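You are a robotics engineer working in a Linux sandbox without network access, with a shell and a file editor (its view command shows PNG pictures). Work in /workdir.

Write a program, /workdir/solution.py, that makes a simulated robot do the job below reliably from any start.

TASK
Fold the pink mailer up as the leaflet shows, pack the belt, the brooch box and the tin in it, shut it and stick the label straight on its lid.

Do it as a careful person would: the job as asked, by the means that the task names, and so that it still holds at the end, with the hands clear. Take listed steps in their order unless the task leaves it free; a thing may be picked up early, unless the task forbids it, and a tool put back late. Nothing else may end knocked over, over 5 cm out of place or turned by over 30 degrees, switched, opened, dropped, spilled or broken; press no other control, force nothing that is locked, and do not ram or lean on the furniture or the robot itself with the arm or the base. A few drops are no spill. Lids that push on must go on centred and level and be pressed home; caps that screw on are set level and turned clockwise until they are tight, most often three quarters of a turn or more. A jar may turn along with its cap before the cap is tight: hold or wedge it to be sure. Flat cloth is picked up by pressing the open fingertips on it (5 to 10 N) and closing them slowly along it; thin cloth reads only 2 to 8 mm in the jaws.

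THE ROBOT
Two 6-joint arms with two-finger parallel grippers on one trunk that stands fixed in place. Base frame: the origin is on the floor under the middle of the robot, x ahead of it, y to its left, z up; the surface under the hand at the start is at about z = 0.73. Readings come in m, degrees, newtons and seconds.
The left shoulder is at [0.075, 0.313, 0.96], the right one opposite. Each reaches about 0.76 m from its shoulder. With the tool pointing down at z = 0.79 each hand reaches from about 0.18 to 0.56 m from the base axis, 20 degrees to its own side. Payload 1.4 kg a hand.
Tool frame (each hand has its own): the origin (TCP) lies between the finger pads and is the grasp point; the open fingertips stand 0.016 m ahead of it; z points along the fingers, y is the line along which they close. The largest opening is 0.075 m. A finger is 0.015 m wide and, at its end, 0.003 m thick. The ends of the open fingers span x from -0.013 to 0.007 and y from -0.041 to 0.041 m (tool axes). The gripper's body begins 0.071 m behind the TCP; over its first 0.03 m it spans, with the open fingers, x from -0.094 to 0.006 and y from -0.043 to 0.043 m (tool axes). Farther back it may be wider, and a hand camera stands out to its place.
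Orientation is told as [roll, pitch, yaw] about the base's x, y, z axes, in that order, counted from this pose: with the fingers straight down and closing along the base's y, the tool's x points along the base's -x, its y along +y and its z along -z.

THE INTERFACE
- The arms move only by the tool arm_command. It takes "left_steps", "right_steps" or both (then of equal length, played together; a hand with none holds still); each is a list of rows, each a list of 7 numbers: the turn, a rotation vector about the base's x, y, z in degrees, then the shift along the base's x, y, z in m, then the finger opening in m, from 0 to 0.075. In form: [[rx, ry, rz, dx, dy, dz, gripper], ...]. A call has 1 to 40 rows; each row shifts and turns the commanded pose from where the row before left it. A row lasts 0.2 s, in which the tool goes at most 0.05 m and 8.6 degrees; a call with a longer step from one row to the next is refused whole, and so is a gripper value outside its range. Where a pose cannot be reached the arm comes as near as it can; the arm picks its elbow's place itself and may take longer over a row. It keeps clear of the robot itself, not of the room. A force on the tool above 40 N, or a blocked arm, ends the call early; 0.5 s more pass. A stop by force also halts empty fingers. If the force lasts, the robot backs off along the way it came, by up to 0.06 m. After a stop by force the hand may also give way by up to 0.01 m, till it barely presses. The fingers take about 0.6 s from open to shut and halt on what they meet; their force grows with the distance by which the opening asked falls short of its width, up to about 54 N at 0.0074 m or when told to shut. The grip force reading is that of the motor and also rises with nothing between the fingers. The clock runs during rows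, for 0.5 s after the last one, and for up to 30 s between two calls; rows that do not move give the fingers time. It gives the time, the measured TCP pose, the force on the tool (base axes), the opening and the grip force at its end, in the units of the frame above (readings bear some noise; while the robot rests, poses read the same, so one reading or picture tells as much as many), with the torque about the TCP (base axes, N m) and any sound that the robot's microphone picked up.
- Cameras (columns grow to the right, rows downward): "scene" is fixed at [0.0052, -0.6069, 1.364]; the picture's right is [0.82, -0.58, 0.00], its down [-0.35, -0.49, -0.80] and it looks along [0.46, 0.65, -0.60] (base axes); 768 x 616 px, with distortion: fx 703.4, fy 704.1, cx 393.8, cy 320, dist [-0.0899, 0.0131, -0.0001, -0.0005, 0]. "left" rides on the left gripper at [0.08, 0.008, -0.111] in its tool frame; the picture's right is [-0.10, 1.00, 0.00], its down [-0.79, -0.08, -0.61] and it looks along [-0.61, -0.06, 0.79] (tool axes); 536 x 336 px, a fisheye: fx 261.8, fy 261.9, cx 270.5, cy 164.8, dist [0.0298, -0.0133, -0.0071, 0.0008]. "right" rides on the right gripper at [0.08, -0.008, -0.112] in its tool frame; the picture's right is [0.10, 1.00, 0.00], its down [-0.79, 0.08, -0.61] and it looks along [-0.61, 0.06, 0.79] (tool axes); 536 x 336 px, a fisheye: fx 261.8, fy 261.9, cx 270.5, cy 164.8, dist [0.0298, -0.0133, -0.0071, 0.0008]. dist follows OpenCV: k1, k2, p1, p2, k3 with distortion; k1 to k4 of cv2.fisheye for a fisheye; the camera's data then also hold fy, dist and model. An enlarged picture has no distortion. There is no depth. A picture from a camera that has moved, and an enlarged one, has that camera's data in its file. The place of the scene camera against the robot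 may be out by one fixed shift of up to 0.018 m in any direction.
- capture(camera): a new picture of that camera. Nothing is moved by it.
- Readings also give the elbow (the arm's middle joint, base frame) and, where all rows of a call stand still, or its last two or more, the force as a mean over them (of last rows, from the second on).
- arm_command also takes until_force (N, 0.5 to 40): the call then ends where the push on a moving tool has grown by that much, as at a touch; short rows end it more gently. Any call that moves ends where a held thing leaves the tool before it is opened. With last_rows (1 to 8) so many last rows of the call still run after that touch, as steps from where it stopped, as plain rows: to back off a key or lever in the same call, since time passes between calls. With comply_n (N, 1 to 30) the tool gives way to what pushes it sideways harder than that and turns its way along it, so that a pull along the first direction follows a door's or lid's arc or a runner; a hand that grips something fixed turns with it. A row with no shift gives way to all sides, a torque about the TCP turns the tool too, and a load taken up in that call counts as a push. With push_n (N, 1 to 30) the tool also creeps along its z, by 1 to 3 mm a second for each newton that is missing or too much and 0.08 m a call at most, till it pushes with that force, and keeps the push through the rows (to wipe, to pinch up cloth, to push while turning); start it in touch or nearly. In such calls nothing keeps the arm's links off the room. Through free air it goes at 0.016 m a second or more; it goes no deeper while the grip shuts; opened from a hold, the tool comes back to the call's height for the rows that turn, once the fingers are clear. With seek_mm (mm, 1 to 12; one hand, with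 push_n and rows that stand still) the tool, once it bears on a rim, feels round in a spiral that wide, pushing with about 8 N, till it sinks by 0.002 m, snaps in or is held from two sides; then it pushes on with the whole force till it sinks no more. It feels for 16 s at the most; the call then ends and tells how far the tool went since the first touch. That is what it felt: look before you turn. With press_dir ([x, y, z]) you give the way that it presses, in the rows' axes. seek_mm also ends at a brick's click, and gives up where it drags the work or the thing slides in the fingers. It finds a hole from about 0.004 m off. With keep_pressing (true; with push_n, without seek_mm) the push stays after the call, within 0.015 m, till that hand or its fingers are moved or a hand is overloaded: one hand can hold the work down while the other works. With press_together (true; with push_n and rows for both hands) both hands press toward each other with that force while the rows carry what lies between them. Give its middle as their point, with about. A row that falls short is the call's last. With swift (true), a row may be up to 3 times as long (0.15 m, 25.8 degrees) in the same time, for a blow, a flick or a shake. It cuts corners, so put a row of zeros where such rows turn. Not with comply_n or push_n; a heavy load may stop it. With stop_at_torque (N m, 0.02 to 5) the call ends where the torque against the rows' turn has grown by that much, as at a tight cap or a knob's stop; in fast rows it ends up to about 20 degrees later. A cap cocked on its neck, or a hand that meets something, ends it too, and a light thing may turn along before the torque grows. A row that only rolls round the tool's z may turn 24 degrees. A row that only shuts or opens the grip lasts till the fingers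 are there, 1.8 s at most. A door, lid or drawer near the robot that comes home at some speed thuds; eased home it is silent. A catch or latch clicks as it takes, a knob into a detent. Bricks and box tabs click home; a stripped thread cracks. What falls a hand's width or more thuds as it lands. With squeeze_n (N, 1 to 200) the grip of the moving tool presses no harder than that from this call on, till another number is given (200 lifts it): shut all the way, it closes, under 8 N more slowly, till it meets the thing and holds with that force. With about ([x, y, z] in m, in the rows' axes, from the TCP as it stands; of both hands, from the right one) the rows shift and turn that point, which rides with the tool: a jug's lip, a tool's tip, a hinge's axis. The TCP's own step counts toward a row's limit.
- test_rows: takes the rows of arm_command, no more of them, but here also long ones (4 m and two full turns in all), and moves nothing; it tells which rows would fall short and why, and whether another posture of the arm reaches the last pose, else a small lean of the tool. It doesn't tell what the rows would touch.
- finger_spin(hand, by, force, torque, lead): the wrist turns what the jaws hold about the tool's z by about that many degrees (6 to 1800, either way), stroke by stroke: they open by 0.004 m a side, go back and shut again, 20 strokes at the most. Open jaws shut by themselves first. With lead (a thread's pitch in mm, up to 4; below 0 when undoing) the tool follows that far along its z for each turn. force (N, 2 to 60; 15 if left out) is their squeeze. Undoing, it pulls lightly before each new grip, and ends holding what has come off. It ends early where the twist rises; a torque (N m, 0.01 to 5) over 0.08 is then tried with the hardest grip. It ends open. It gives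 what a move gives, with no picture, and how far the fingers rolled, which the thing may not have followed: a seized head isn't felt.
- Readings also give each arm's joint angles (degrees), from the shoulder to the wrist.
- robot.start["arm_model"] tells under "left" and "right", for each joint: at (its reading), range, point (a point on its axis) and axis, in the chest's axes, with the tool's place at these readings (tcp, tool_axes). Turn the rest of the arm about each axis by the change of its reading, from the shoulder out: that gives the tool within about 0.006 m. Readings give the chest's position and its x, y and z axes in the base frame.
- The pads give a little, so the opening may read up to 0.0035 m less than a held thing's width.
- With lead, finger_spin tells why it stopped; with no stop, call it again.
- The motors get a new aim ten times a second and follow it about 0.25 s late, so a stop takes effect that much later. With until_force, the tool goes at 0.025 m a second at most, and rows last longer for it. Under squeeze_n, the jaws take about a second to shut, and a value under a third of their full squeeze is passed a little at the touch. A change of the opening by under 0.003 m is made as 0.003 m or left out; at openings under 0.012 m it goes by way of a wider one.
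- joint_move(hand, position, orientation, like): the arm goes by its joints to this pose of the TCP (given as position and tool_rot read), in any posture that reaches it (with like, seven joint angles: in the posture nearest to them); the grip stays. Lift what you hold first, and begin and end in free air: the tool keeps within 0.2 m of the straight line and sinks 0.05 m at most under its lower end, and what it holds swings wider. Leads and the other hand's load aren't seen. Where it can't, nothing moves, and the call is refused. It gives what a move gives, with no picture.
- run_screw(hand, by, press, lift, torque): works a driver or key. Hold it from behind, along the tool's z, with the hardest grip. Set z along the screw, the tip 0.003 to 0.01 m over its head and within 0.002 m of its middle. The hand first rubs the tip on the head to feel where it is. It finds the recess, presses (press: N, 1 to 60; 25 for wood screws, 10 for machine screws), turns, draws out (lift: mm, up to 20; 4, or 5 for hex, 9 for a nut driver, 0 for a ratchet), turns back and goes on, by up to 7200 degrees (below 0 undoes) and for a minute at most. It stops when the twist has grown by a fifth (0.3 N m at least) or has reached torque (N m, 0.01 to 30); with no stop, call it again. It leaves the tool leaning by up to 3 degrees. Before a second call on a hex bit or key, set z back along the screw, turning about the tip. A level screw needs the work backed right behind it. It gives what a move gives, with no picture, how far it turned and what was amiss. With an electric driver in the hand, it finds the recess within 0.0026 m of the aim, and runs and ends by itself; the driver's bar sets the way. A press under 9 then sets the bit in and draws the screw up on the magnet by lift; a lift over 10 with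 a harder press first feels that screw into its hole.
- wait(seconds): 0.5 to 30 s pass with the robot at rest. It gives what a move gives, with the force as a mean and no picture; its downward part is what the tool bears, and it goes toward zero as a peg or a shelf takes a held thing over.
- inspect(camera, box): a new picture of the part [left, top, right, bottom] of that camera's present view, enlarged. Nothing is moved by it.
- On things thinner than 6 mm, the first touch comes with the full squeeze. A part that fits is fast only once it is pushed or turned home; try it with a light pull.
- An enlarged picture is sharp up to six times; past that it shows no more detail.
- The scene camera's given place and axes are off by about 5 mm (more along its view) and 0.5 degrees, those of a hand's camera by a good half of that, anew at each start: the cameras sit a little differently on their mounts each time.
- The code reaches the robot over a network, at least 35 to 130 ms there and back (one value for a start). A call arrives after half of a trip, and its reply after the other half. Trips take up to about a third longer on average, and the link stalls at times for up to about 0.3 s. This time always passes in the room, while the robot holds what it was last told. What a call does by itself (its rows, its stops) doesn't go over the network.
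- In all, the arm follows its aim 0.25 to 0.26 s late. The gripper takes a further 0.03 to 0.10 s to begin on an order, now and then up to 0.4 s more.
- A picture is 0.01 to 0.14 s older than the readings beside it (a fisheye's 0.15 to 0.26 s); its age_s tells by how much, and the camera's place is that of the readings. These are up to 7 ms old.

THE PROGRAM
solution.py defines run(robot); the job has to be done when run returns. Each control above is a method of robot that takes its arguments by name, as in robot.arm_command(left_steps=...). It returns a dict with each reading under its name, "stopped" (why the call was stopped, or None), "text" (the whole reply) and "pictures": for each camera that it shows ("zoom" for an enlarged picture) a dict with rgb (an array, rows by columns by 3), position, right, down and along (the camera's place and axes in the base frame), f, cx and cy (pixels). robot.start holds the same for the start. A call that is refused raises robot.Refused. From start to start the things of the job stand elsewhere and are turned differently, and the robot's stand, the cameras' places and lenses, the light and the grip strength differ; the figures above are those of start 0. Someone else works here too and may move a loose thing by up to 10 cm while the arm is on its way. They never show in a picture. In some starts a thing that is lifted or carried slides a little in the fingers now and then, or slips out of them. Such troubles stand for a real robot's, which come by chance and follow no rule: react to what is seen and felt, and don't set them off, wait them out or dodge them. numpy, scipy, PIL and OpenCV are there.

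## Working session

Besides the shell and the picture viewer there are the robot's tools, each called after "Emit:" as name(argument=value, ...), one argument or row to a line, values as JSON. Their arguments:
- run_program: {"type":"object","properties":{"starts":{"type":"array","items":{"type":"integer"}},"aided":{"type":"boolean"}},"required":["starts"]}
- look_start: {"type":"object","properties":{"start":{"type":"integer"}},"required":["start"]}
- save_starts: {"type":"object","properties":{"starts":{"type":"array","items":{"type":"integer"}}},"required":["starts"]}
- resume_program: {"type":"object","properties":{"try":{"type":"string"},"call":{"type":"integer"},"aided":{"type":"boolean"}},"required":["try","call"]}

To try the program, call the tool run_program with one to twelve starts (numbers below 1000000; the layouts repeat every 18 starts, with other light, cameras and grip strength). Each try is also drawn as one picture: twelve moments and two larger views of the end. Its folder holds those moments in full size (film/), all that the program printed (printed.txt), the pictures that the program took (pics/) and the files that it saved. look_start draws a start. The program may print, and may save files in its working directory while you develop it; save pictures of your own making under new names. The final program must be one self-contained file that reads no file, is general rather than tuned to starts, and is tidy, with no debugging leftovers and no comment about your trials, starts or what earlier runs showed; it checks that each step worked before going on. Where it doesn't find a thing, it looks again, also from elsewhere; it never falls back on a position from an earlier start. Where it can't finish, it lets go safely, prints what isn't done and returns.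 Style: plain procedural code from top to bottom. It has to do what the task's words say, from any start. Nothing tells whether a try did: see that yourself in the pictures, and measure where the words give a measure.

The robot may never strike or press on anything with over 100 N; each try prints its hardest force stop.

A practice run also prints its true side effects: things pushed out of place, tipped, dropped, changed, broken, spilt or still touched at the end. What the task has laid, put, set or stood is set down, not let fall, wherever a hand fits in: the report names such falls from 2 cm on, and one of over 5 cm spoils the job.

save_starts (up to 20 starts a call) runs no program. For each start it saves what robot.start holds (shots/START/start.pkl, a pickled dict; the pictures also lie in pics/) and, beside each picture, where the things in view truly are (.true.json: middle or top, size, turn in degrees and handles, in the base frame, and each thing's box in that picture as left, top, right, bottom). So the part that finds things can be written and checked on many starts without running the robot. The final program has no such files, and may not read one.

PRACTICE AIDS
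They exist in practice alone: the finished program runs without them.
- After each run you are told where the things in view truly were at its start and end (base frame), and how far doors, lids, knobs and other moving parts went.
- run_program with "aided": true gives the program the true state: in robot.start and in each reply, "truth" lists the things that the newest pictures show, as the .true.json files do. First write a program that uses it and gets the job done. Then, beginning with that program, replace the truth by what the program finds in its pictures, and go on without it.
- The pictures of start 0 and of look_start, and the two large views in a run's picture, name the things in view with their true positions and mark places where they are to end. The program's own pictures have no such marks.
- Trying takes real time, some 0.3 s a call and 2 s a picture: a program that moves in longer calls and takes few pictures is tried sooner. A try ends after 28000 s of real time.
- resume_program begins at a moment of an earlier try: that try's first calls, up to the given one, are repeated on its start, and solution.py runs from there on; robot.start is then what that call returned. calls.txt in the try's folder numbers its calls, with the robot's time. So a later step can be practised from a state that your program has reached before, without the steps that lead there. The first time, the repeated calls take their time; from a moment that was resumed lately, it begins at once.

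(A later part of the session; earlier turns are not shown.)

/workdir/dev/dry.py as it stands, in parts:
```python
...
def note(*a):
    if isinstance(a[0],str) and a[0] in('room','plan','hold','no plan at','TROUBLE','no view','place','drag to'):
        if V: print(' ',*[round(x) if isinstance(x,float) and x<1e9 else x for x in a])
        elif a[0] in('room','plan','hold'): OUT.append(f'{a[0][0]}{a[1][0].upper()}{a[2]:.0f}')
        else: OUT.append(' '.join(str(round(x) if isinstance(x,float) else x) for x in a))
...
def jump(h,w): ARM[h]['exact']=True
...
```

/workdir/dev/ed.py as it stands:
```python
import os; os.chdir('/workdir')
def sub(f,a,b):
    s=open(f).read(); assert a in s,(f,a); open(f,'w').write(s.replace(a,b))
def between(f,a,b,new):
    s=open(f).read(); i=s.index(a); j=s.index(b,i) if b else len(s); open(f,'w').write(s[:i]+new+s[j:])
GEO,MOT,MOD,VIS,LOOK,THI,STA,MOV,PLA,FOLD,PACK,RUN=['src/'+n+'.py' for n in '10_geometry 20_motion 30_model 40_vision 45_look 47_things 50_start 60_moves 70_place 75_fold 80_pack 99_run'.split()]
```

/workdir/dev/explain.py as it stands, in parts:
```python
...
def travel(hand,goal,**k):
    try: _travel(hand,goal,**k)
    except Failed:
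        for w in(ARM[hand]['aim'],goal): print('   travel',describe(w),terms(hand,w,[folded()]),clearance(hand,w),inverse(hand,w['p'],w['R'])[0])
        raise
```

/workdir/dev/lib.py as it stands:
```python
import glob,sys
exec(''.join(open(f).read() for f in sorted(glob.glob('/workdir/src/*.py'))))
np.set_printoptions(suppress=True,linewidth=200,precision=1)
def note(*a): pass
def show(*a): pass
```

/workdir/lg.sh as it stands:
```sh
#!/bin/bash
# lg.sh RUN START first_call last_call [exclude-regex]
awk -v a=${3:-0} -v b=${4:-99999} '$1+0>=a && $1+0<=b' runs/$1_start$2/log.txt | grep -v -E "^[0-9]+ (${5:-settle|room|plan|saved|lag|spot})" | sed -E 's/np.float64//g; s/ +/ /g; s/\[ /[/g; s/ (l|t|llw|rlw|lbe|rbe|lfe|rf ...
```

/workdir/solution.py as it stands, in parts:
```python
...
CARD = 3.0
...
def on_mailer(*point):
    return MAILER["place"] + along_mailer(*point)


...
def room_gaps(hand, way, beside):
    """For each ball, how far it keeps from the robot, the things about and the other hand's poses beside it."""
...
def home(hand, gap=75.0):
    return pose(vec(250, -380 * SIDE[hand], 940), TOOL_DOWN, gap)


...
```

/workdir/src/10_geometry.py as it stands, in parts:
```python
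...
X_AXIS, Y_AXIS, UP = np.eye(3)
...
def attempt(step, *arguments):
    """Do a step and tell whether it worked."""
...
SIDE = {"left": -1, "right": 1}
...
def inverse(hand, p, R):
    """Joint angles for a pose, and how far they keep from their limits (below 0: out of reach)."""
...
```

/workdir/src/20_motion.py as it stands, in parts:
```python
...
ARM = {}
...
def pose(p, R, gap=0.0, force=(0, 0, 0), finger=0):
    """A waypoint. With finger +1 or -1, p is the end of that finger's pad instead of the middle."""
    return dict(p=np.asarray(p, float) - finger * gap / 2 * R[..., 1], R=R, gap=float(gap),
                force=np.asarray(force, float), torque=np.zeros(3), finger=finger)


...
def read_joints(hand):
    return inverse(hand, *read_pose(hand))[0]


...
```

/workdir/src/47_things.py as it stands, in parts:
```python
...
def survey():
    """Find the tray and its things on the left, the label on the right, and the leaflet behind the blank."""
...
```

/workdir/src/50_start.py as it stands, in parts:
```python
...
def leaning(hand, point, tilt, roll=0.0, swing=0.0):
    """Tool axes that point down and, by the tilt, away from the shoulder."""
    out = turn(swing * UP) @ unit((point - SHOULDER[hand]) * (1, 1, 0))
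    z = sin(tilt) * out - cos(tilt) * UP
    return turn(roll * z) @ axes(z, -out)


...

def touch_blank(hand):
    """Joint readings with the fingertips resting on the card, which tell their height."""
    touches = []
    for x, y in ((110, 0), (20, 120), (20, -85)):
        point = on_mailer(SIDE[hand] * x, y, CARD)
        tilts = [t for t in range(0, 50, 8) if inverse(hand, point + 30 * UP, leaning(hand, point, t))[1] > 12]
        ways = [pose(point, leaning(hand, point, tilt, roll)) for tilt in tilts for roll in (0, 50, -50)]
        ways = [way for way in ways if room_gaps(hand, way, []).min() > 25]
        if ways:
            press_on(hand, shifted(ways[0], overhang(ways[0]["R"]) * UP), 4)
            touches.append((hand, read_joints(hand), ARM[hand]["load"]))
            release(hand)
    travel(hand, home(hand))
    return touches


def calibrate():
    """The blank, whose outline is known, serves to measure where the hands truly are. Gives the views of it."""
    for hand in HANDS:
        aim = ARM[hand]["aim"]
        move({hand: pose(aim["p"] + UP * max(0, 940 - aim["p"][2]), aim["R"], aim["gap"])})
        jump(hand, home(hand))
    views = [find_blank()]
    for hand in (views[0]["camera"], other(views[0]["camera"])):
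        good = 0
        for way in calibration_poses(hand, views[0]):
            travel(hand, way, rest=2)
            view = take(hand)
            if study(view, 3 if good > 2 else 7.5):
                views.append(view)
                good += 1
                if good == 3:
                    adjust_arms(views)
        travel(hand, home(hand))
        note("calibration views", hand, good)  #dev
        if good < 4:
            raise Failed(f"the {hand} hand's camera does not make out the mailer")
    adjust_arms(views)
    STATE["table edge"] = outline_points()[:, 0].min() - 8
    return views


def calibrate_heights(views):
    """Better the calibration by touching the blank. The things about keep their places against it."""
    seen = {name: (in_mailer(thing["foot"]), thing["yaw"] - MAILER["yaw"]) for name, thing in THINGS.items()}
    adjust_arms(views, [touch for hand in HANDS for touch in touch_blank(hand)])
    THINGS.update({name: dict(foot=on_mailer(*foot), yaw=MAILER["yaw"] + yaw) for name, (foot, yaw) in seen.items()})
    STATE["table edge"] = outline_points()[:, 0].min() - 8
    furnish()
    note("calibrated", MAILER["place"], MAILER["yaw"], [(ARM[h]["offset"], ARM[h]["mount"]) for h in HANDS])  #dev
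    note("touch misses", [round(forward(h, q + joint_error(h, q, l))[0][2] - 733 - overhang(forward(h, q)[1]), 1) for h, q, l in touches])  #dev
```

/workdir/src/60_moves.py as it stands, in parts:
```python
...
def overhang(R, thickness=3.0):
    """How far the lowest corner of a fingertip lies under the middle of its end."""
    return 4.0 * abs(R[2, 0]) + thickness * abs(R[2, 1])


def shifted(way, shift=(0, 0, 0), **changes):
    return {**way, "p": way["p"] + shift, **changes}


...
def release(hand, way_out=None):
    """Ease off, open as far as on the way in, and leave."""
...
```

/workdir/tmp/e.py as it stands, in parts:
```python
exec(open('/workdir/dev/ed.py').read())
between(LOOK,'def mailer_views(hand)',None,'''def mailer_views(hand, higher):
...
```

```bash
cd /workdir && cat src/75_fold.py
```

```text
# ---------------------------------------------------------------- the front and back walls

def pry_path(x, side):
    """One finger stands on the base, the other on the table just outside the wall's rim; they shut, and the hand rocks."""
    rim, outward = on_mailer(x, -114.7, 0), along_mailer(0, -1, 0)
    R = axes(-cos(2.3) * UP - sin(2.3) * outward, side * cross(outward, UP))
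    heel = -int(np.sign(outward @ R[:, 1]))

    def at(lift=0.0, gap=75.0, down=0.0, lean=0.0, share=1.0, angle=0.0, **more):
        way = pose(rim - 71 * outward + (CARD + lift) * UP, turn(angle * cross(outward, UP)) @ R, gap,
                   -down * UP - lean * outward, heel)
        return dict(way, finger=heel * share, **more)

    return [at(25), at(5), at(down=16, share=0.3), at(0, 71, 16, 4, 0.3, shut=55),
            *(at(0, 71 - a / 12, 18 + a / 4, 4, 1, a, shut=55) for a in np.arange(0, 25, 4.0))]


def pry(hand, path):
    """Bend a flat panel up far enough for a finger to get under it."""
    enter(hand, path)
    move({hand: path[1]}, speed=8)
    settle(hand)
    land(hand, path[2])
    move({hand: path[3]}, speed=2, rest=4, squeeze_n=12)
    move({hand: path[4:]}, spin=3)
    snap(hand); show(hand, f"pried {read_gap(hand):.1f}")  #dev
    way = shifted(path[-1], shut=75)
    ARM[hand]["way_out"] = []
    move({hand: [way, way, slack(way), slack(way, 8), shifted(path[0], 18 * UP)]}, speed=8, push=6, squeeze_n=200)


def front_pries():
    return [pry_path(x, side) for x in (35, -35) for side in (1, -1)]


def front_sweep(x, tilt, swing, side, start):
    """A finger's pad takes the front wall by its rim and carries it over."""
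    R = slanted(tilt, 90 + swing, 90 * side)
    finger = int(np.sign(R[:, 1] @ along_mailer(0, -1, 0)))

    def at(angle, away=0.0, inward=0.0, onward=0.0):
        out, ahead = along_mailer(0, -cos(angle), sin(angle)), along_mailer(0, sin(angle), cos(angle))
        rim = on_mailer(x, -54, CARD / 2) + 60.7 * out - CARD / 2 * ahead
        beyond = along_mailer(0, sin(tilt), -cos(tilt)) if angle < 90 - tilt else -out
        depth = min(np.interp(angle, (9, 45), (9.5, 16)), ((rim - MAILER["place"])[2] - 2) / cos(tilt))
        return pose(rim + depth * beyond + along_mailer(0, -away, 0),
                    slanted(tilt + np.interp(angle, (90, 140), (0, 14)), 90 + swing, 90 * side),
                    np.interp(angle, (60, 100), (75, 30)), onward * ahead - inward * out, finger)

    bite = np.interp(start, (20, 45), (5, 0))
    return [shifted(at(start, 12), 25 * UP), at(start, 12), at(start, 1), at(start, 0, bite),
            *(at(a, 0, np.interp(a, (20, 45), (4, 0)), 2.5) for a in (*np.arange(start + 6, 143, 8), 148))]


def front_sweeps(hand, start):
    s = SIDE[hand]
    return (front_sweep(s * x, tilt, s * swing, side, start) for tilt in (25, 20, 16) for x in (25, -25, 50, -50)
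            for swing in (0, 15) for side in (1, -1))


def raise_front_wall():
    """One hand pries the wall up and then carries it over, while the other one holds the base."""
    start, hands = float(fold("front wall")), HANDS[::-1]
    options = [[work(hand, front_pries())] * (start < 5)
               + [work(hand, front_sweeps(hand, max(start, 9)), presses(other(hand), (0, 30), 18))] for hand in hands]
    supported, toll = ([(-35, -127, 0), (35, -127, 0)], 150) if start < 5 else (BASE_CORNERS, 900)
    place, yaw, number = find_place(options, supported, toll)
    hand = hands[number]
    if not is_here(place, yaw):
        drag(place, yaw)
    elif start < 5:
        pry(hand, roomiest(hand, front_pries()))
        MAILER["folds"]["front wall"] = 9.0
    else:
        sweep_front_wall(hand, best_path(options[number][-1]))


def sweep_front_wall(hand, path):
    x = in_mailer(path[0]["p"])[0]
    enter(hand, path)
    hold(other(hand), [(x, 30), (0.5 * x, 30), (-0.3 * x, 30)], path[::3] + path[-1:], [{"front wall": a} for a in (90, 120, 142)], 18, (0,))
    move({hand: path[1]}, speed=5)
    settle(hand)
    move({hand: path[2:4]}, speed=3, push=2)
    snap(hand); show(hand, "touch", path[0]["finger"])  #dev
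    follow(hand, path[4:], on_mailer(0, -54, CARD / 2), along_mailer(-1, 0, 0), 4)
    pause(5)
    closeup(); show(hand, "swept", path[0]["finger"])  #dev
    back = [way for way in path[::-1] if in_mailer(contact(way))[1] > -75]
    release(hand, back + [shifted(back[-1], 45 * UP)])
    MAILER["folds"]["front wall"] = 82.0


def back_sweep(s, pitches, swings, last_reach, start):
    """The shut fingers slide flat past the lid's wing, under its far end, and carry it and the back wall over."""
    def at(angle, x, force=0.7):
        r = np.interp(angle, (0, 30, 120, 138), (186 + swings[0] / 6, 188, 178, last_reach))
        pitch, swing = (np.interp(angle, (50, 130), values) for values in (pitches, swings))
        return pose(on_mailer(s * x, 54 + r * cos(angle), max(6, r * sin(angle))),
                    tool((-s * cos(pitch) * cos(swing), cos(pitch) * sin(swing), -sin(pitch)), (-s * sin(swing), -cos(swing), 0)),
                    0, force * along_mailer(0, -sin(angle), cos(angle)))

    begin = max(0, start - 14)
    angles = [a for a in (*range(10, 131, 10), 138) if a > begin]
    return [shifted(at(begin, 95, 0), 30 * UP if start < 20 else along_mailer(50 * s, 0, 0)), at(begin, 95, 0), at(begin, 54, 0),
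            *(at(a, np.interp(a, (0, 30), (54, 45))) for a in angles), at(142, 45, 2), at(146, 45, 3)]


def back_sweeps(hand, start):
    return (back_sweep(SIDE[hand], (pitch, last[0]), (swing, last[1]), reach, start) for reach in (85, 105)
            for pitch in (30, 26, 34) for swing in (15, 20, 24) for last in ((55, 0), (50, 15), (65, 15)))


def back_work(hand, start):
    return work(hand, back_sweeps(hand, start), presses(other(hand), (-160 * SIDE[hand], 0), 16))


def tip_up(hand, angle, path):
    """The other hand, which has pinched a wall, tips the mailer up on this hand's side while this one goes along a path."""
    s, holder = SIDE[hand], other(hand)
    grip = slack(ARM[holder]["aim"])
    move({holder: [grip, swung(grip, on_mailer(-s * 88, 0, 0), along_mailer(0, -s * angle, 0))]}, spin=2.5)
    closeup(); show(holder, "rocked")  #dev
    move({hand: path}, speed=8, rest=0)


def raise_back_wall():
    """One hand tips the blank by its front wall; the other one gets under the lid and carries the back wall over by it."""
    start = fold("back wall") + 0.6 * fold("lid")
    flat = bool(start < 15)
    options = [front_holds([other(hand)]) * flat + [back_work(hand, start)] for hand in HANDS]
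    place, yaw, number = find_place(options, BASE_CORNERS, 20 if flat else 900)
    hand = HANDS[number]
    if flat or not is_here(place, yaw):
        able = hands_for_front()
        if not able:
            return drag(place, yaw)
        if hold_front([other(hand)] if other(hand) in able else able, place, yaw) == hand or not flat:
            return
    sweep_back_wall(hand, best_path(back_work(hand, start)), start < 30)


def sweep_back_wall(hand, path, unbroken):
    """The lid's weight and the crease's spring are too much for a hold on a side flap, until the crease has been broken."""
    holder, s = other(hand), SIDE[other(hand)]
    angles = np.array([angle_of(*(in_mailer(way["p"])[1:] - (54, 0))) for way in path])
    enter(hand, path)
    if unbroken:
        first, grip = [way for way, angle in zip(path, angles) if angle < 95], ARM[holder]["aim"]
        move({hand: path[1]}, speed=6)
        settle(hand)
        if ARM[holder]["way_out"]:
            tip_up(hand, 12, path[2])
            move({holder: grip}, spin=2)
            release(holder)
        hold(holder, [(0, -10), (30 * s, -10)], first[::3] + first[-1:], [{"back wall": a, "lid": 6} for a in (70, 86)], 16)
        move({hand: path[2]}, speed=4, rest=0)
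        move({hand: first[3:]}, speed=10)
        closeup(); show(hand, "first")  #dev
        move({hand: [slack(way) for way in first[:4:-1]]}, speed=12)
        release(holder)
        MAILER["folds"]["back wall"] = 45.0
    rest = path[6:] if unbroken else path[1:]
    hold(holder, [(s * x, y) for x, y in ((170, 0), (150, 0), (160, -15), (185, -10))], rest[::3] + rest[-1:],
         [{"back wall": a} for a in (70, 90, 110, 125, 140, 150)], 16, (60, 45))
    move({hand: rest}, speed=10)
    pause(5)
    closeup(); show(hand, "swept")  #dev
    back = [way for way, angle in zip(path[2:], angles[2:]) if angle > 62][::-1]
    release(hand, back + [shifted(back[-1], along_mailer(-70 * s, 0, 20))])
    MAILER["folds"].update({"back wall": 80.0, "lid": 0.0})


# ---------------------------------------------------------------- the ears and the sides

def ear_approaches(hand):
    """Roughly how a hand comes to its ears."""
    s = SIDE[hand]
    for tilt in (45, 34):
        back, front = slanted(tilt, 90 + 120 * s, 105 * s), slanted(34, 90 + 60 * s, 120 * s)
        yield [pose(on_mailer(s * x, y, z), R) for x, y, z, R in ((151, 76, 28, back), (125, 74, 10, back), (125, -72, 12, front))]


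def roll_works(hand):
    """Rolling a side and locking it, beside the other hand that holds the mailer."""
    holding = on_back_ear(91, CARD, force=-10 * UP) if hand == "left" else astride("left", 16, 10)
    return [work(hand, [[astride(hand, 18)] * 3], [holding]), work(hand, roll_paths(hand))]


def ear_is_in(name):
    return fold(name) > 78


def ears(hand):
    return [f"{hand} {end} ear" for end in ("front", "back")]


def ears_are_in(hand):
    return all(map(ear_is_in, ears(hand)))


def fold_ears(hand):
    """A hand folds the ears on its own side, while the other one holds the front wall."""
    works = front_holds() + [work(hand, ear_approaches(hand))] + (roll_works(hand) if hand == "left" else [])
    if hold_front(HANDS if hands_for_front() == [hand] else [other(hand)], *find_place([works])[:2]) == hand:
        return
    bear(other(hand), 10)
    look("back wall")
    for name, y in zip(ears(hand), (-64, 64)):
        if not ear_is_in(name):
            fold_flap(hand, name, (85 * SIDE[hand], y), 160, (1.6, 1.0), 40)


def on_back_ear(wall, gap, **more):
    point = vec(84, 54, CARD / 2) + 28 * vec(0, cos(wall), sin(wall)) + 21 * vec(0, -sin(wall), cos(wall))
    return dict(pose(on_mailer(*point), slanted(wall - 46, 90), gap), **more)


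def back_ear_path(wall, gap):
    way = on_back_ear(wall, gap)
    return [shifted(way, 45 * UP - 20 * way["R"][:, 2]), way]


def lean_back_wall(angle):
    """The right hand, which has pinched its back ear, sets the back wall by it and bears down."""
    move({"right": [on_back_ear(a, CARD, shut=0) for a in np.linspace(fold("back wall"), angle, 4)]}, spin=3, rest=0)
    ARM["right"]["way_out"] = back_ear_path(angle, 30)[::-1]
    MAILER["folds"]["back wall"] = angle
    bear("right", 10)


def side_panels(hand):
    return [f"{hand} {part}" for part in ("outer wall", "wall top", "inner wall")]


def side_is_locked(hand):
    """A side that is not locked springs open when the hands let go."""
    outer, top, inner = map(fold, side_panels(hand))
    return outer > 82 and top + inner > 135


def note_locked(hand):
    STATE["locked"] = STATE["locked"] + [*ears(hand), hand + " inner wall"]
    MAILER["folds"].update(dict.fromkeys(side_panels(hand) + ears(hand) + ["front wall", "back wall"], 90.0))


def astride(hand, z, force=0.0, x=84.5, gap=10.0, **more):
    """The fingers on both faces of a side wall, and the palm's edge over its top. An open hand leans away from the other."""
    R = turn(along_mailer(0, SIDE[hand] * (gap - 10) / 6, 0)) @ slanted(48, 90)
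    return dict(pose(on_mailer(SIDE[hand] * x, 32, z), R, gap, -force * UP), **more)


def is_curled(hand):
    return sum(map(fold, side_panels(hand)[1:])) > 30


def roll_path(hand, forward_tilt, inward_tilt):
    """The fingers lift the side flap and open; the inner one rolls its end over and down, the outer one backs the wall.

    A flap that is curled already is taken between them from above.
    """
    s = SIDE[hand]
    crease = vec(88 * s, 0, CARD / 2)

    def ray(angle):
        return vec(s * cos(angle), 0, sin(angle))

    def way(point, push, angle, force, gap=0.0):
        R = (turn(np.interp(angle, (20, 135, 195, 240), (inward_tilt, 23, 20, 3)) * along_mailer(0, s, 0))
             @ slanted(np.interp(angle, (90, 220), (forward_tilt, 48)), 90))
        point = point - push * (CARD / 2 + np.abs(along_mailer(*push) @ R) @ (4.5, 1.5, 0))
        return pose(on_mailer(*point), R, gap, force * along_mailer(*push), s)

    def lift(angle, r, force=0.8):
        return way(crease + r * ray(angle), ray(angle + 90), angle, force)

    def gather(wall, slope, gap, force=1.5):
        return way(crease + 61.5 * ray(wall) + 42 * ray(slope) + 12 * Y_AXIS, ray(180), 20, force, gap)

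    def roll(bend):
        point = crease + 61.5 * UP + 7 * ray(90 + bend / 2) + 38 * ray(90 + bend) + np.interp(bend, (0, 120), (0, 28)) * Y_AXIS
        return way(point, ray(180 + bend), 90 + bend, 1.5, 94 + np.interp(bend, (75, 90, 140), (16, 12, 0)) - s * point[0])

    down = [*(roll(bend) for bend in range(75, 136, 15)), astride(hand, 22, 0, 79, 28)]
    if is_curled(hand):
        wall, slope = fold(f"{hand} outer wall"), min(sum(map(fold, side_panels(hand))), 150)
        slopes = np.linspace(slope - 25, min(115 + wall, 150), 4)
        return [shifted(gather(wall, slopes[0], 30, 0), 40 * UP),
                *(gather(wall, a, np.interp(a, (100, 135), (30, 66)), a > slope) for a in slopes),
                *(gather(a, min(115 + a, 163), 54, 2) for a in np.linspace(wall, 90, 6)), *down]
    return [shifted(lift(14, 158, 0), 15 * UP), lift(14, 148, 0), lift(14, 116, 0),
            *(lift(a, np.interp(a, (20, 90), (116, 100))) for a in (22, 32, 43, 54, 66, 78, 90)),
            *(way(vec(s * x, y, z), ray(180), angle, force, gap) for x, y, z, angle, force, gap in
              ((80, 5, 95, 105, 2, 0), (70, 9, 92, 120, 2.5, 26), (58, 12, 89, 135, 2, 52), (47, 15, 87, 150, 1.5, 66))), *down]


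def roll_paths(hand):
    return (roll_path(hand, a, b) for a in (35, 25, 45, 15) for b in (30, 20, 40))


def roll_side(hand):
    """The holding hand tips the mailer so that a finger gets under the side flap, which is then rolled over the ears."""
    holder = other(hand)
    path = roomiest(hand, roll_paths(hand), [folded({"lid": 0}, side_panels(hand))])
    grip = ARM[holder]["aim"]
    enter(hand, path)
    if not is_curled(hand):
        tip_up(hand, 13, path[1:3])
        move({holder: [slack(grip), grip], hand: path[3]}, spin=2)
    move({hand: path[1 if is_curled(hand) else 4:-6]}, speed=6, spin=4)
    show(hand, f"opened {read_gap(hand):.1f}")  #dev
    STATE["heard"] = ""
    ARM[hand]["way_out"] = [astride(hand, z, 0, 80, 30) for z in (10, 20, 45, 80, 115)]
    move({hand: path[-6:-4]}, speed=6, rest=0)
    move({hand: path[-4:]}, speed=5, squeeze_n=6)
    closeup(); show(hand, f"rolled {read_gap(hand):.1f}", SIDE[hand])  #dev
    if np.linalg.norm(true_pose(hand)[0] - path[-1]["p"]) > 35 or read_gap(hand) > 40:
        MAILER["folds"].update(zip(side_panels(hand), (45.0, 30.0, 30.0)))
        raise Failed(f"the {hand} side did not roll over")
    MAILER["folds"].update(zip(side_panels(hand), (90.0, 70.0, 100.0)))


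def has_clicked():
    return "click" in STATE["heard"]


def on_wall_top(hand, force, *place, **more):
    """Astride a side wall, and pressing with the palm's edge."""
    way = astride(hand, 12, force, *place, **more)
    return dict(way, torque=cross(-90 * way["R"][:, 2], way["force"]) / 1000)


def press_side(hand):
    """Press on the wall's top, while the fingers squeeze so lightly that the inner wall can slide."""
    move({hand: ARM[hand]["aim"]}, rest=3, squeeze_n=4)
    for force, squeeze in ((13, 4), (19, 4), (23, 2)):
        if not has_clicked():
            move({hand: on_wall_top(hand, force, shut=0)}, speed=3, push=3, rest=3, squeeze_n=squeeze)
            show(hand, f"lock {force} {read_gap(hand):.1f} F{STATE['reply'][hand + '_wrist_force'][2]:.0f} {STATE['heard']}")  #dev


def change_walls(weight, to_front):
    """The ear of a wall that leans props up the side's top. The left hand clamps the ears while the right one rights that wall."""
    move({"left": astride("left", 17, weight, shut=0)}, speed=3, rest=3, squeeze_n=200)
    release("right")
    MAILER["folds"]["front wall" if to_front else "back wall"] = 82.0
    pinch("right", roomiest("right", (path[:2] for path in front_pinches("right", MAILER["place"], MAILER["yaw"], 82)), [])
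          if to_front else back_ear_path(82, 34))
    move({"left": ARM["left"]["aim"]}, rest=3, squeeze_n=12)
    if to_front:
        set_front_upright("right", 91)
        bear("right", 10)
    else:
        lean_back_wall(87.0)
    closeup(); show("right", "changed")  #dev


def lock_side(hand):
    """Squeeze the double wall shut, low down, and press on its top till the tabs click into their slots."""
    for number in range(5):
        for weight in (0, 3, 6, 9):
            move({hand: astride(hand, 16, weight, 79, 28)}, speed=4)
            if in_mailer(true_pose(hand)[0])[2] < 18.5:
                break
        move({hand: astride(hand, 17, weight, shut=0)}, speed=3, rest=4, squeeze_n=200)
        show(hand, f"squeezed {weight} {read_gap(hand):.1f} {STATE['heard']}")  #dev
        if read_gap(hand) < 5:
            break
        if read_gap(hand) < 11:
            press_side(hand)
            if hand == "left" and not has_clicked() and number != 2:
                change_walls(weight, number % 3 == 0)
                press_side(hand)
        move({hand: on_wall_top(hand, 19, shut=0)}, speed=3, rest=0, squeeze_n=4)
        move({hand: on_wall_top(hand, 23, 83, 18)}, speed=3, rest=3, squeeze_n=200)
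        closeup(); show(hand, f"pressed F{STATE['reply'][hand + '_wrist_force'][2]:.0f} {STATE['heard']}")  #dev
        move({hand: astride(hand, 16, 0, 83, 18)}, speed=3, rest=0)
        if has_clicked():
            return note_locked(hand)
    raise Failed(f"the {hand} side's tabs did not click")


def fold_left_side():
    if not ears_are_in("left"):
        return fold_ears("left")
    if make_room(roll_works("left"), 400):
        return
    pinch("right", back_ear_path(fold("back wall"), 34))
    # The side flap only passes the lid's wing if the back wall leans out a little.
    lean_back_wall(85.0)
    look(*ears("left"))
    roll_side("left")
    lean_back_wall(88.0)
    lock_side("left")


def hold_left_side():
    way = astride("left", 16, gap=30)
    enter("left", [shifted(way, 64 * UP), way])
    settle("left")
    move({"left": way}, speed=10)
    move({"left": astride("left", 16, shut=0)}, rest=3, squeeze_n=200)
    if not 6 < read_gap("left") < 13:
        raise Failed("the left hand did not get hold of its side wall")
    ARM["left"]["holding"] = True


def fold_right_side():
    hold_left_side()
    slide("left", *find_place([roll_works("right")])[:2])
    bear("left", 10)
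    look()
    roll_side("right")
    lock_side("right")
    release("right")
    go_home("right")
    slide("left", *find_place([[lid_work(), put_work(), shut_work(), label_work()]], toll=20)[:2])
```

```bash
cd /workdir && python3 - <<'E'
exec(open('/workdir/dev/ed.py').read())
between(STA,'''    note("touch misses"''','','')
between(STA,'def touch_blank(hand):','def calibrate():','''def touch_blank(hand):
    """Joint readings with the fingertips resting on the card, which tell their height."""
    touches = []
    jump(hand, home(hand))
    for x, y in ((110, 0), (20, 120), (20, -85)):
        point = on_mailer(SIDE[hand] * x, y, CARD)
        tilts = [t for t in range(0, 50, 8) if inverse(hand, point + 30 * UP, leaning(hand, point, t))[1] > 12]
        ways = [pose(point, leaning(hand, point, tilt, roll)) for tilt in tilts for roll in (0, 50, -50)]
        ways = [way for way in ways if room_gaps(hand, way, []).min() > 25]
        if ways and attempt(press_on, hand, shifted(ways[0], overhang(ways[0]["R"]) * UP), 4):
            touches.append((hand, read_joints(hand), ARM[hand]["load"]))
        release(hand)
    travel(hand, home(hand))
    return touches


''')
sub(RUN,'''    calibrate()
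    survey()
''','''    views = calibrate()
    survey()
    calibrate_heights(views)
''')
E
W=170 ./lg.sh 102 84 280 335; echo; W=170 ./lg.sh 102 87 200 275;  grep -h "=====" runs/102_start84/log.txt | tr '\n' ' '
```

```text
314 STOP stopped in row 2 (right hand): the force on the tool passed its limit 
318 swept r aim [50. -16.9 26.5] is [54.2 -37.7 8.9] M[366 -69 731] -66 t0 fw=58

218 LOOK 6 c=0.97 moved 0.2,1.6,0.1 fw:7 | err 0.1,0.7,-0.9 | M[379 -116 732] -80 t0 fw=7
218 place 29.8 [367. -119.6 730.5] -81.2 0
220 hold left 11.6
230 press l aim [-7.5 30. 6. ] is [-5.9 27.2 5.9] M[379 -116 731] -80 t0 fw=7
242 STOP stopped in row 8 (right hand): the force on the tool passed its limit 
245 touch r aim [25. -110.7 2. ] is [26.6 -110.2 1.8] M[382 -114 731] -80 t0 fw=8
258 TROUBLE the arms cannot make a move: right hand would fall short: row 2 (row 2: the arm would meet the other arm; short by 0.003 m and 0.0 degrees; no clear posture r
0 ===== 0 get_ready t=0 real=1 155 ===== 1 do_front_wall t=198 real=228 425 ===== 2 do_back_wall t=537 real=606 536 ===== 3 do_right_ears t=694 real=774 687 ===== 4 do_left_ears t=864 real=999 828 ===== 5 do_left_side t=1038 real=1288 938 ===== 6 do_right_side t=1189 real=1426 1044 ===== 7 do_packing t=1361 real=1711 1289 ===== 8 do_left_flaps t=1689 real=1941 1475 ===== 9 do_right_wing t=1895 real=2199 1576 ===== 10 do_lid t=2016 real=2312 1690 ===== 11 do_label t=2149 real=2579 1826 ===== 12  t=2316 real=2746 
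```

```bash
cd /workdir && awk '$1>=255 && $1<=350' runs/102_start84/log.txt | cut -c1-150; cat dev/trace.py | head -20; python3 dev/trace.py 102 84 r 290 318 | cut -c1-200;  python3 dev/trace.py 102 87 r 232 246 | cut -c1-200
```

```text
261 press l aim [25.  30.   3.8] is [24.7 25.6  1.7] M[349 -78 731] -68 t0 fw=6
271 settle right 3 [1.2 0.6 0.8]
274 touch r aim [  50.  -110.7    2. ] is [  51.9 -126.     0.3] M[349 -78 731] -68 t0 fw=6
276 lag 2 r 59 extra 0.0 moved [0. 0. 0.] M[351 -76 731] -68 t0 fw=7
278 lag 4 r 59 extra 0.3 moved [0. 0. 0.] M[351 -76 731] -68 t0 fw=12
280 lag 7 r 58 extra 0.9 moved [0. 0. 0.] M[351 -76 731] -68 t0 fw=18
282 lag 11 r 58 extra 1.5 moved [0. 0. 0.] M[351 -76 732] -68 t0 fw=22
284 lag 10 r 58 extra 2.3 moved [0. 0. 0.] M[351 -76 732] -68 t0 fw=23
286 lag 10 r 57 extra 3.0 moved [0. 0. 0.] M[351 -76 731] -68 t0 fw=23
288 lag 15 r 56 extra 3.7 moved [0. 0. 0.] M[353 -76 731] -68 t0 fw=28
290 lag 13 r 56 extra 4.0 moved [0. 0. 0.] M[353 -76 731] -68 t0 fw=29
292 lag 19 r 55 extra 4.0 moved [0. 0. 0.] M[353 -75 731] -68 t0 fw=33
294 lag 24 r 54 extra 4.0 moved [0. 0. 0.] M[354 -75 731] -67 t0 fw=37
296 lag 28 r 52 extra 4.0 moved [0. 0. 0.] M[356 -74 731] -67 t0 fw=40
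298 lag -0 r 43 extra 4.0 moved [0. 0. 0.] M[358 -73 731] -67 t0 fw=70
300 lag -16 r 49 extra 4.0 moved [0. 0. 0.] M[358 -73 732] -67 t0 fw=93
302 lag -14 r 50 extra 3.0 moved [0. 0. 0.] M[358 -73 731] -67 t0 fw=99
304 lag -11 r 52 extra 2.0 moved [0. 0. 0.] M[358 -73 731] -67 t0 fw=104
306 lag -9 r 53 extra 1.0 moved [0. 0. 0.] M[358 -73 731] -67 t0 fw=110
308 lag 0 r 43 extra -0.2 moved [0. 0. 0.] M[358 -73 731] -67 t0 fw=106
310 lag 8 r 32 extra -0.2 moved [0. 0. 0.] M[358 -73 731] -67 t0 fw=101
312 lag 9 r 25 extra 2.7 moved [0. 0. 0.] M[358 -73 731] -67 t0 fw=102
314 STOP stopped in row 2 (right hand): the force on the tool passed its limit 
316 lag -9 r 17 extra 4.0 moved [0. 0. 0.] M[366 -69 731] -66 t0 fw=58 lbe=1
318 swept r aim [ 50.  -16.9  26.5] is [ 54.2 -37.7   8.9] M[366 -69 731] -66 t0 fw=58 lbe=1
342 no view right [270.  50. 230.]
348 LOOK 5 c=0.96 moved -2.2,19.0,2.0 fw:56 | err -0.7,1.7,-0.8 | M[365 -69 732] -66 t0 fw=57 lbe=1
348 saved
348 place 42.4 [357.5 -57.5 730.7] -64.9 0
348 room right 0.0
350 hold left 1.4
# trace.py RUN START hand a b [state call] : measured pose (no flex) in the mailer's frame for each call
import sys,pickle,glob
exec(open('/workdir/dev/lib.py').read()); sys.path.insert(0,'/workdir/dev'); from vw import records
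run=f'{sys.argv[1]}_start{sys.argv[2]}'; hs={'l':['left'],'r':['right'],'b':HANDS}[sys.argv[3]]; a,b=map(int,sys.argv[4:6])
r=[r for r in records(run) if r['n']<=b][-1]; ARM.update(r['ARM']); MAILER.update(r['MAILER'])
f=open(f'/workdir/runs/{run}/replies.pkl','rb')
while 1:
    try: n,k,kw,rep=pickle.load(f)
    except EOFError: break
    if a<=n<=b and k in('arm_command','wait'):
        STATE['reply']=rep; s=f"{n} {max([len(v) for v in kw.values() if isinstance(v,list)],default=0)}r sq{kw.get('squeeze_n','')}"
        for h in hs:
            q=read_joints(h); p,R=forward(h,q+joint_error(h,q))[:2]; z=R[:,2]@turn(MAILER['yaw']*UP)
            s+=f" | {in_mailer(p).round(1)} t{np.degrees(np.arccos(-z[2])):.0f} h{angle_of(z[0],z[1]):.0f} gap{read_gap(h):.1f} g{rep[h+'_grasp_force']:.0f} F{(vec(*rep[h+'_wrist_force'])@turn(MAILER['yaw']*UP)).round()}"
        print(s,rep.get('heard') or '',(rep['stopped'] or '')[:50])
290 1r sq | [ 50.9 -65.2  42.5] t23 h90 gap75.0 g0 F[ 1. -6. -2.]  
292 2r sq | [ 50.7 -62.3  45.5] t22 h90 gap75.0 g0 F[ 2. -7. -3.]  
294 2r sq | [ 51.7 -59.5  48.2] t22 h89 gap72.6 g4 F[ 1. -9.  1.]  
296 1r sq | [ 51.9 -59.4  48.4] t21 h89 gap63.3 g4 F[  1. -11.   3.]  
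298 1r sq | [ 51.  -34.8  57.6] t26 h89 gap53.6 g2 F[-0. -8.  1.]  
300 1r sq | [ 51.  -20.4  62.7] t28 h89 gap44.9 g2 F[ 0. -4. -2.]  
302 1r sq | [ 50.5 -19.7  60.5] t30 h90 gap36.2 g2 F[ 1. -6.  2.]  
304 1r sq | [ 50.2 -18.7  58.9] t31 h90 gap30.3 g1 F[-1. -4.  0.]  
306 1r sq | [ 50.9 -14.7  57.6] t34 h90 gap30.1 g0 F[-0. -4. -1.]  
308 1r sq | [ 49.6 -20.9  49.1] t33 h90 gap30.3 g1 F[ 1. -2.  3.]  
310 1r sq | [ 49.7 -26.1  38.6] t34 h90 gap30.3 g0 F[ 1. -2.  4.]  
312 2r sq | [ 51.7 -26.5  31. ] t34 h89 gap30.4 g2 F[ 0. -4.  4.]  
314 2r sq | [ 49.8 -33.3  25. ] t34 h91 gap28.3 g0 F[ 1.  1. -4.]  stopped in row 2 (right hand): the force on the to
316 12r sq | [ 54.  -26.   16.6] t34 h88 gap28.6 g1 F[ 0. -3. -2.]  
317 0r sq | [ 54.5 -25.9  16.5] t34 h88 gap28.6 g2 F[-1. -4. -0.]  
232 6r sq | [ 26.7 -90.1  18. ] t25 h90 gap74.8 g0 F[ 0. -1.  0.]  
234 1r sq | [ 23.4 -85.3  18.7] t25 h90 gap74.8 g0 F[-2.  2. -1.]  
236 1r sq | [ 23.4 -88.4  18. ] t25 h91 gap74.8 g0 F[-2.  2. -4.]  
238 1r sq | [ 24.  -88.6  18.3] t25 h90 gap74.8 g0 F[ 1. -0.  0.]  
240 1r sq | [ 25.1 -88.3  18.2] t25 h90 gap74.8 g0 F[-1. -0. -0.]  
242 8r sq | [ 23.8 -78.   17.9] t25 h90 gap74.8 g0 F[-1. -1.  0.]  stopped in row 8 (right hand): the force on the to
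244 12r sq | [ 25.3 -73.8  19. ] t26 h90 gap75.0 g1 F[ 1. -5.  1.]  
```

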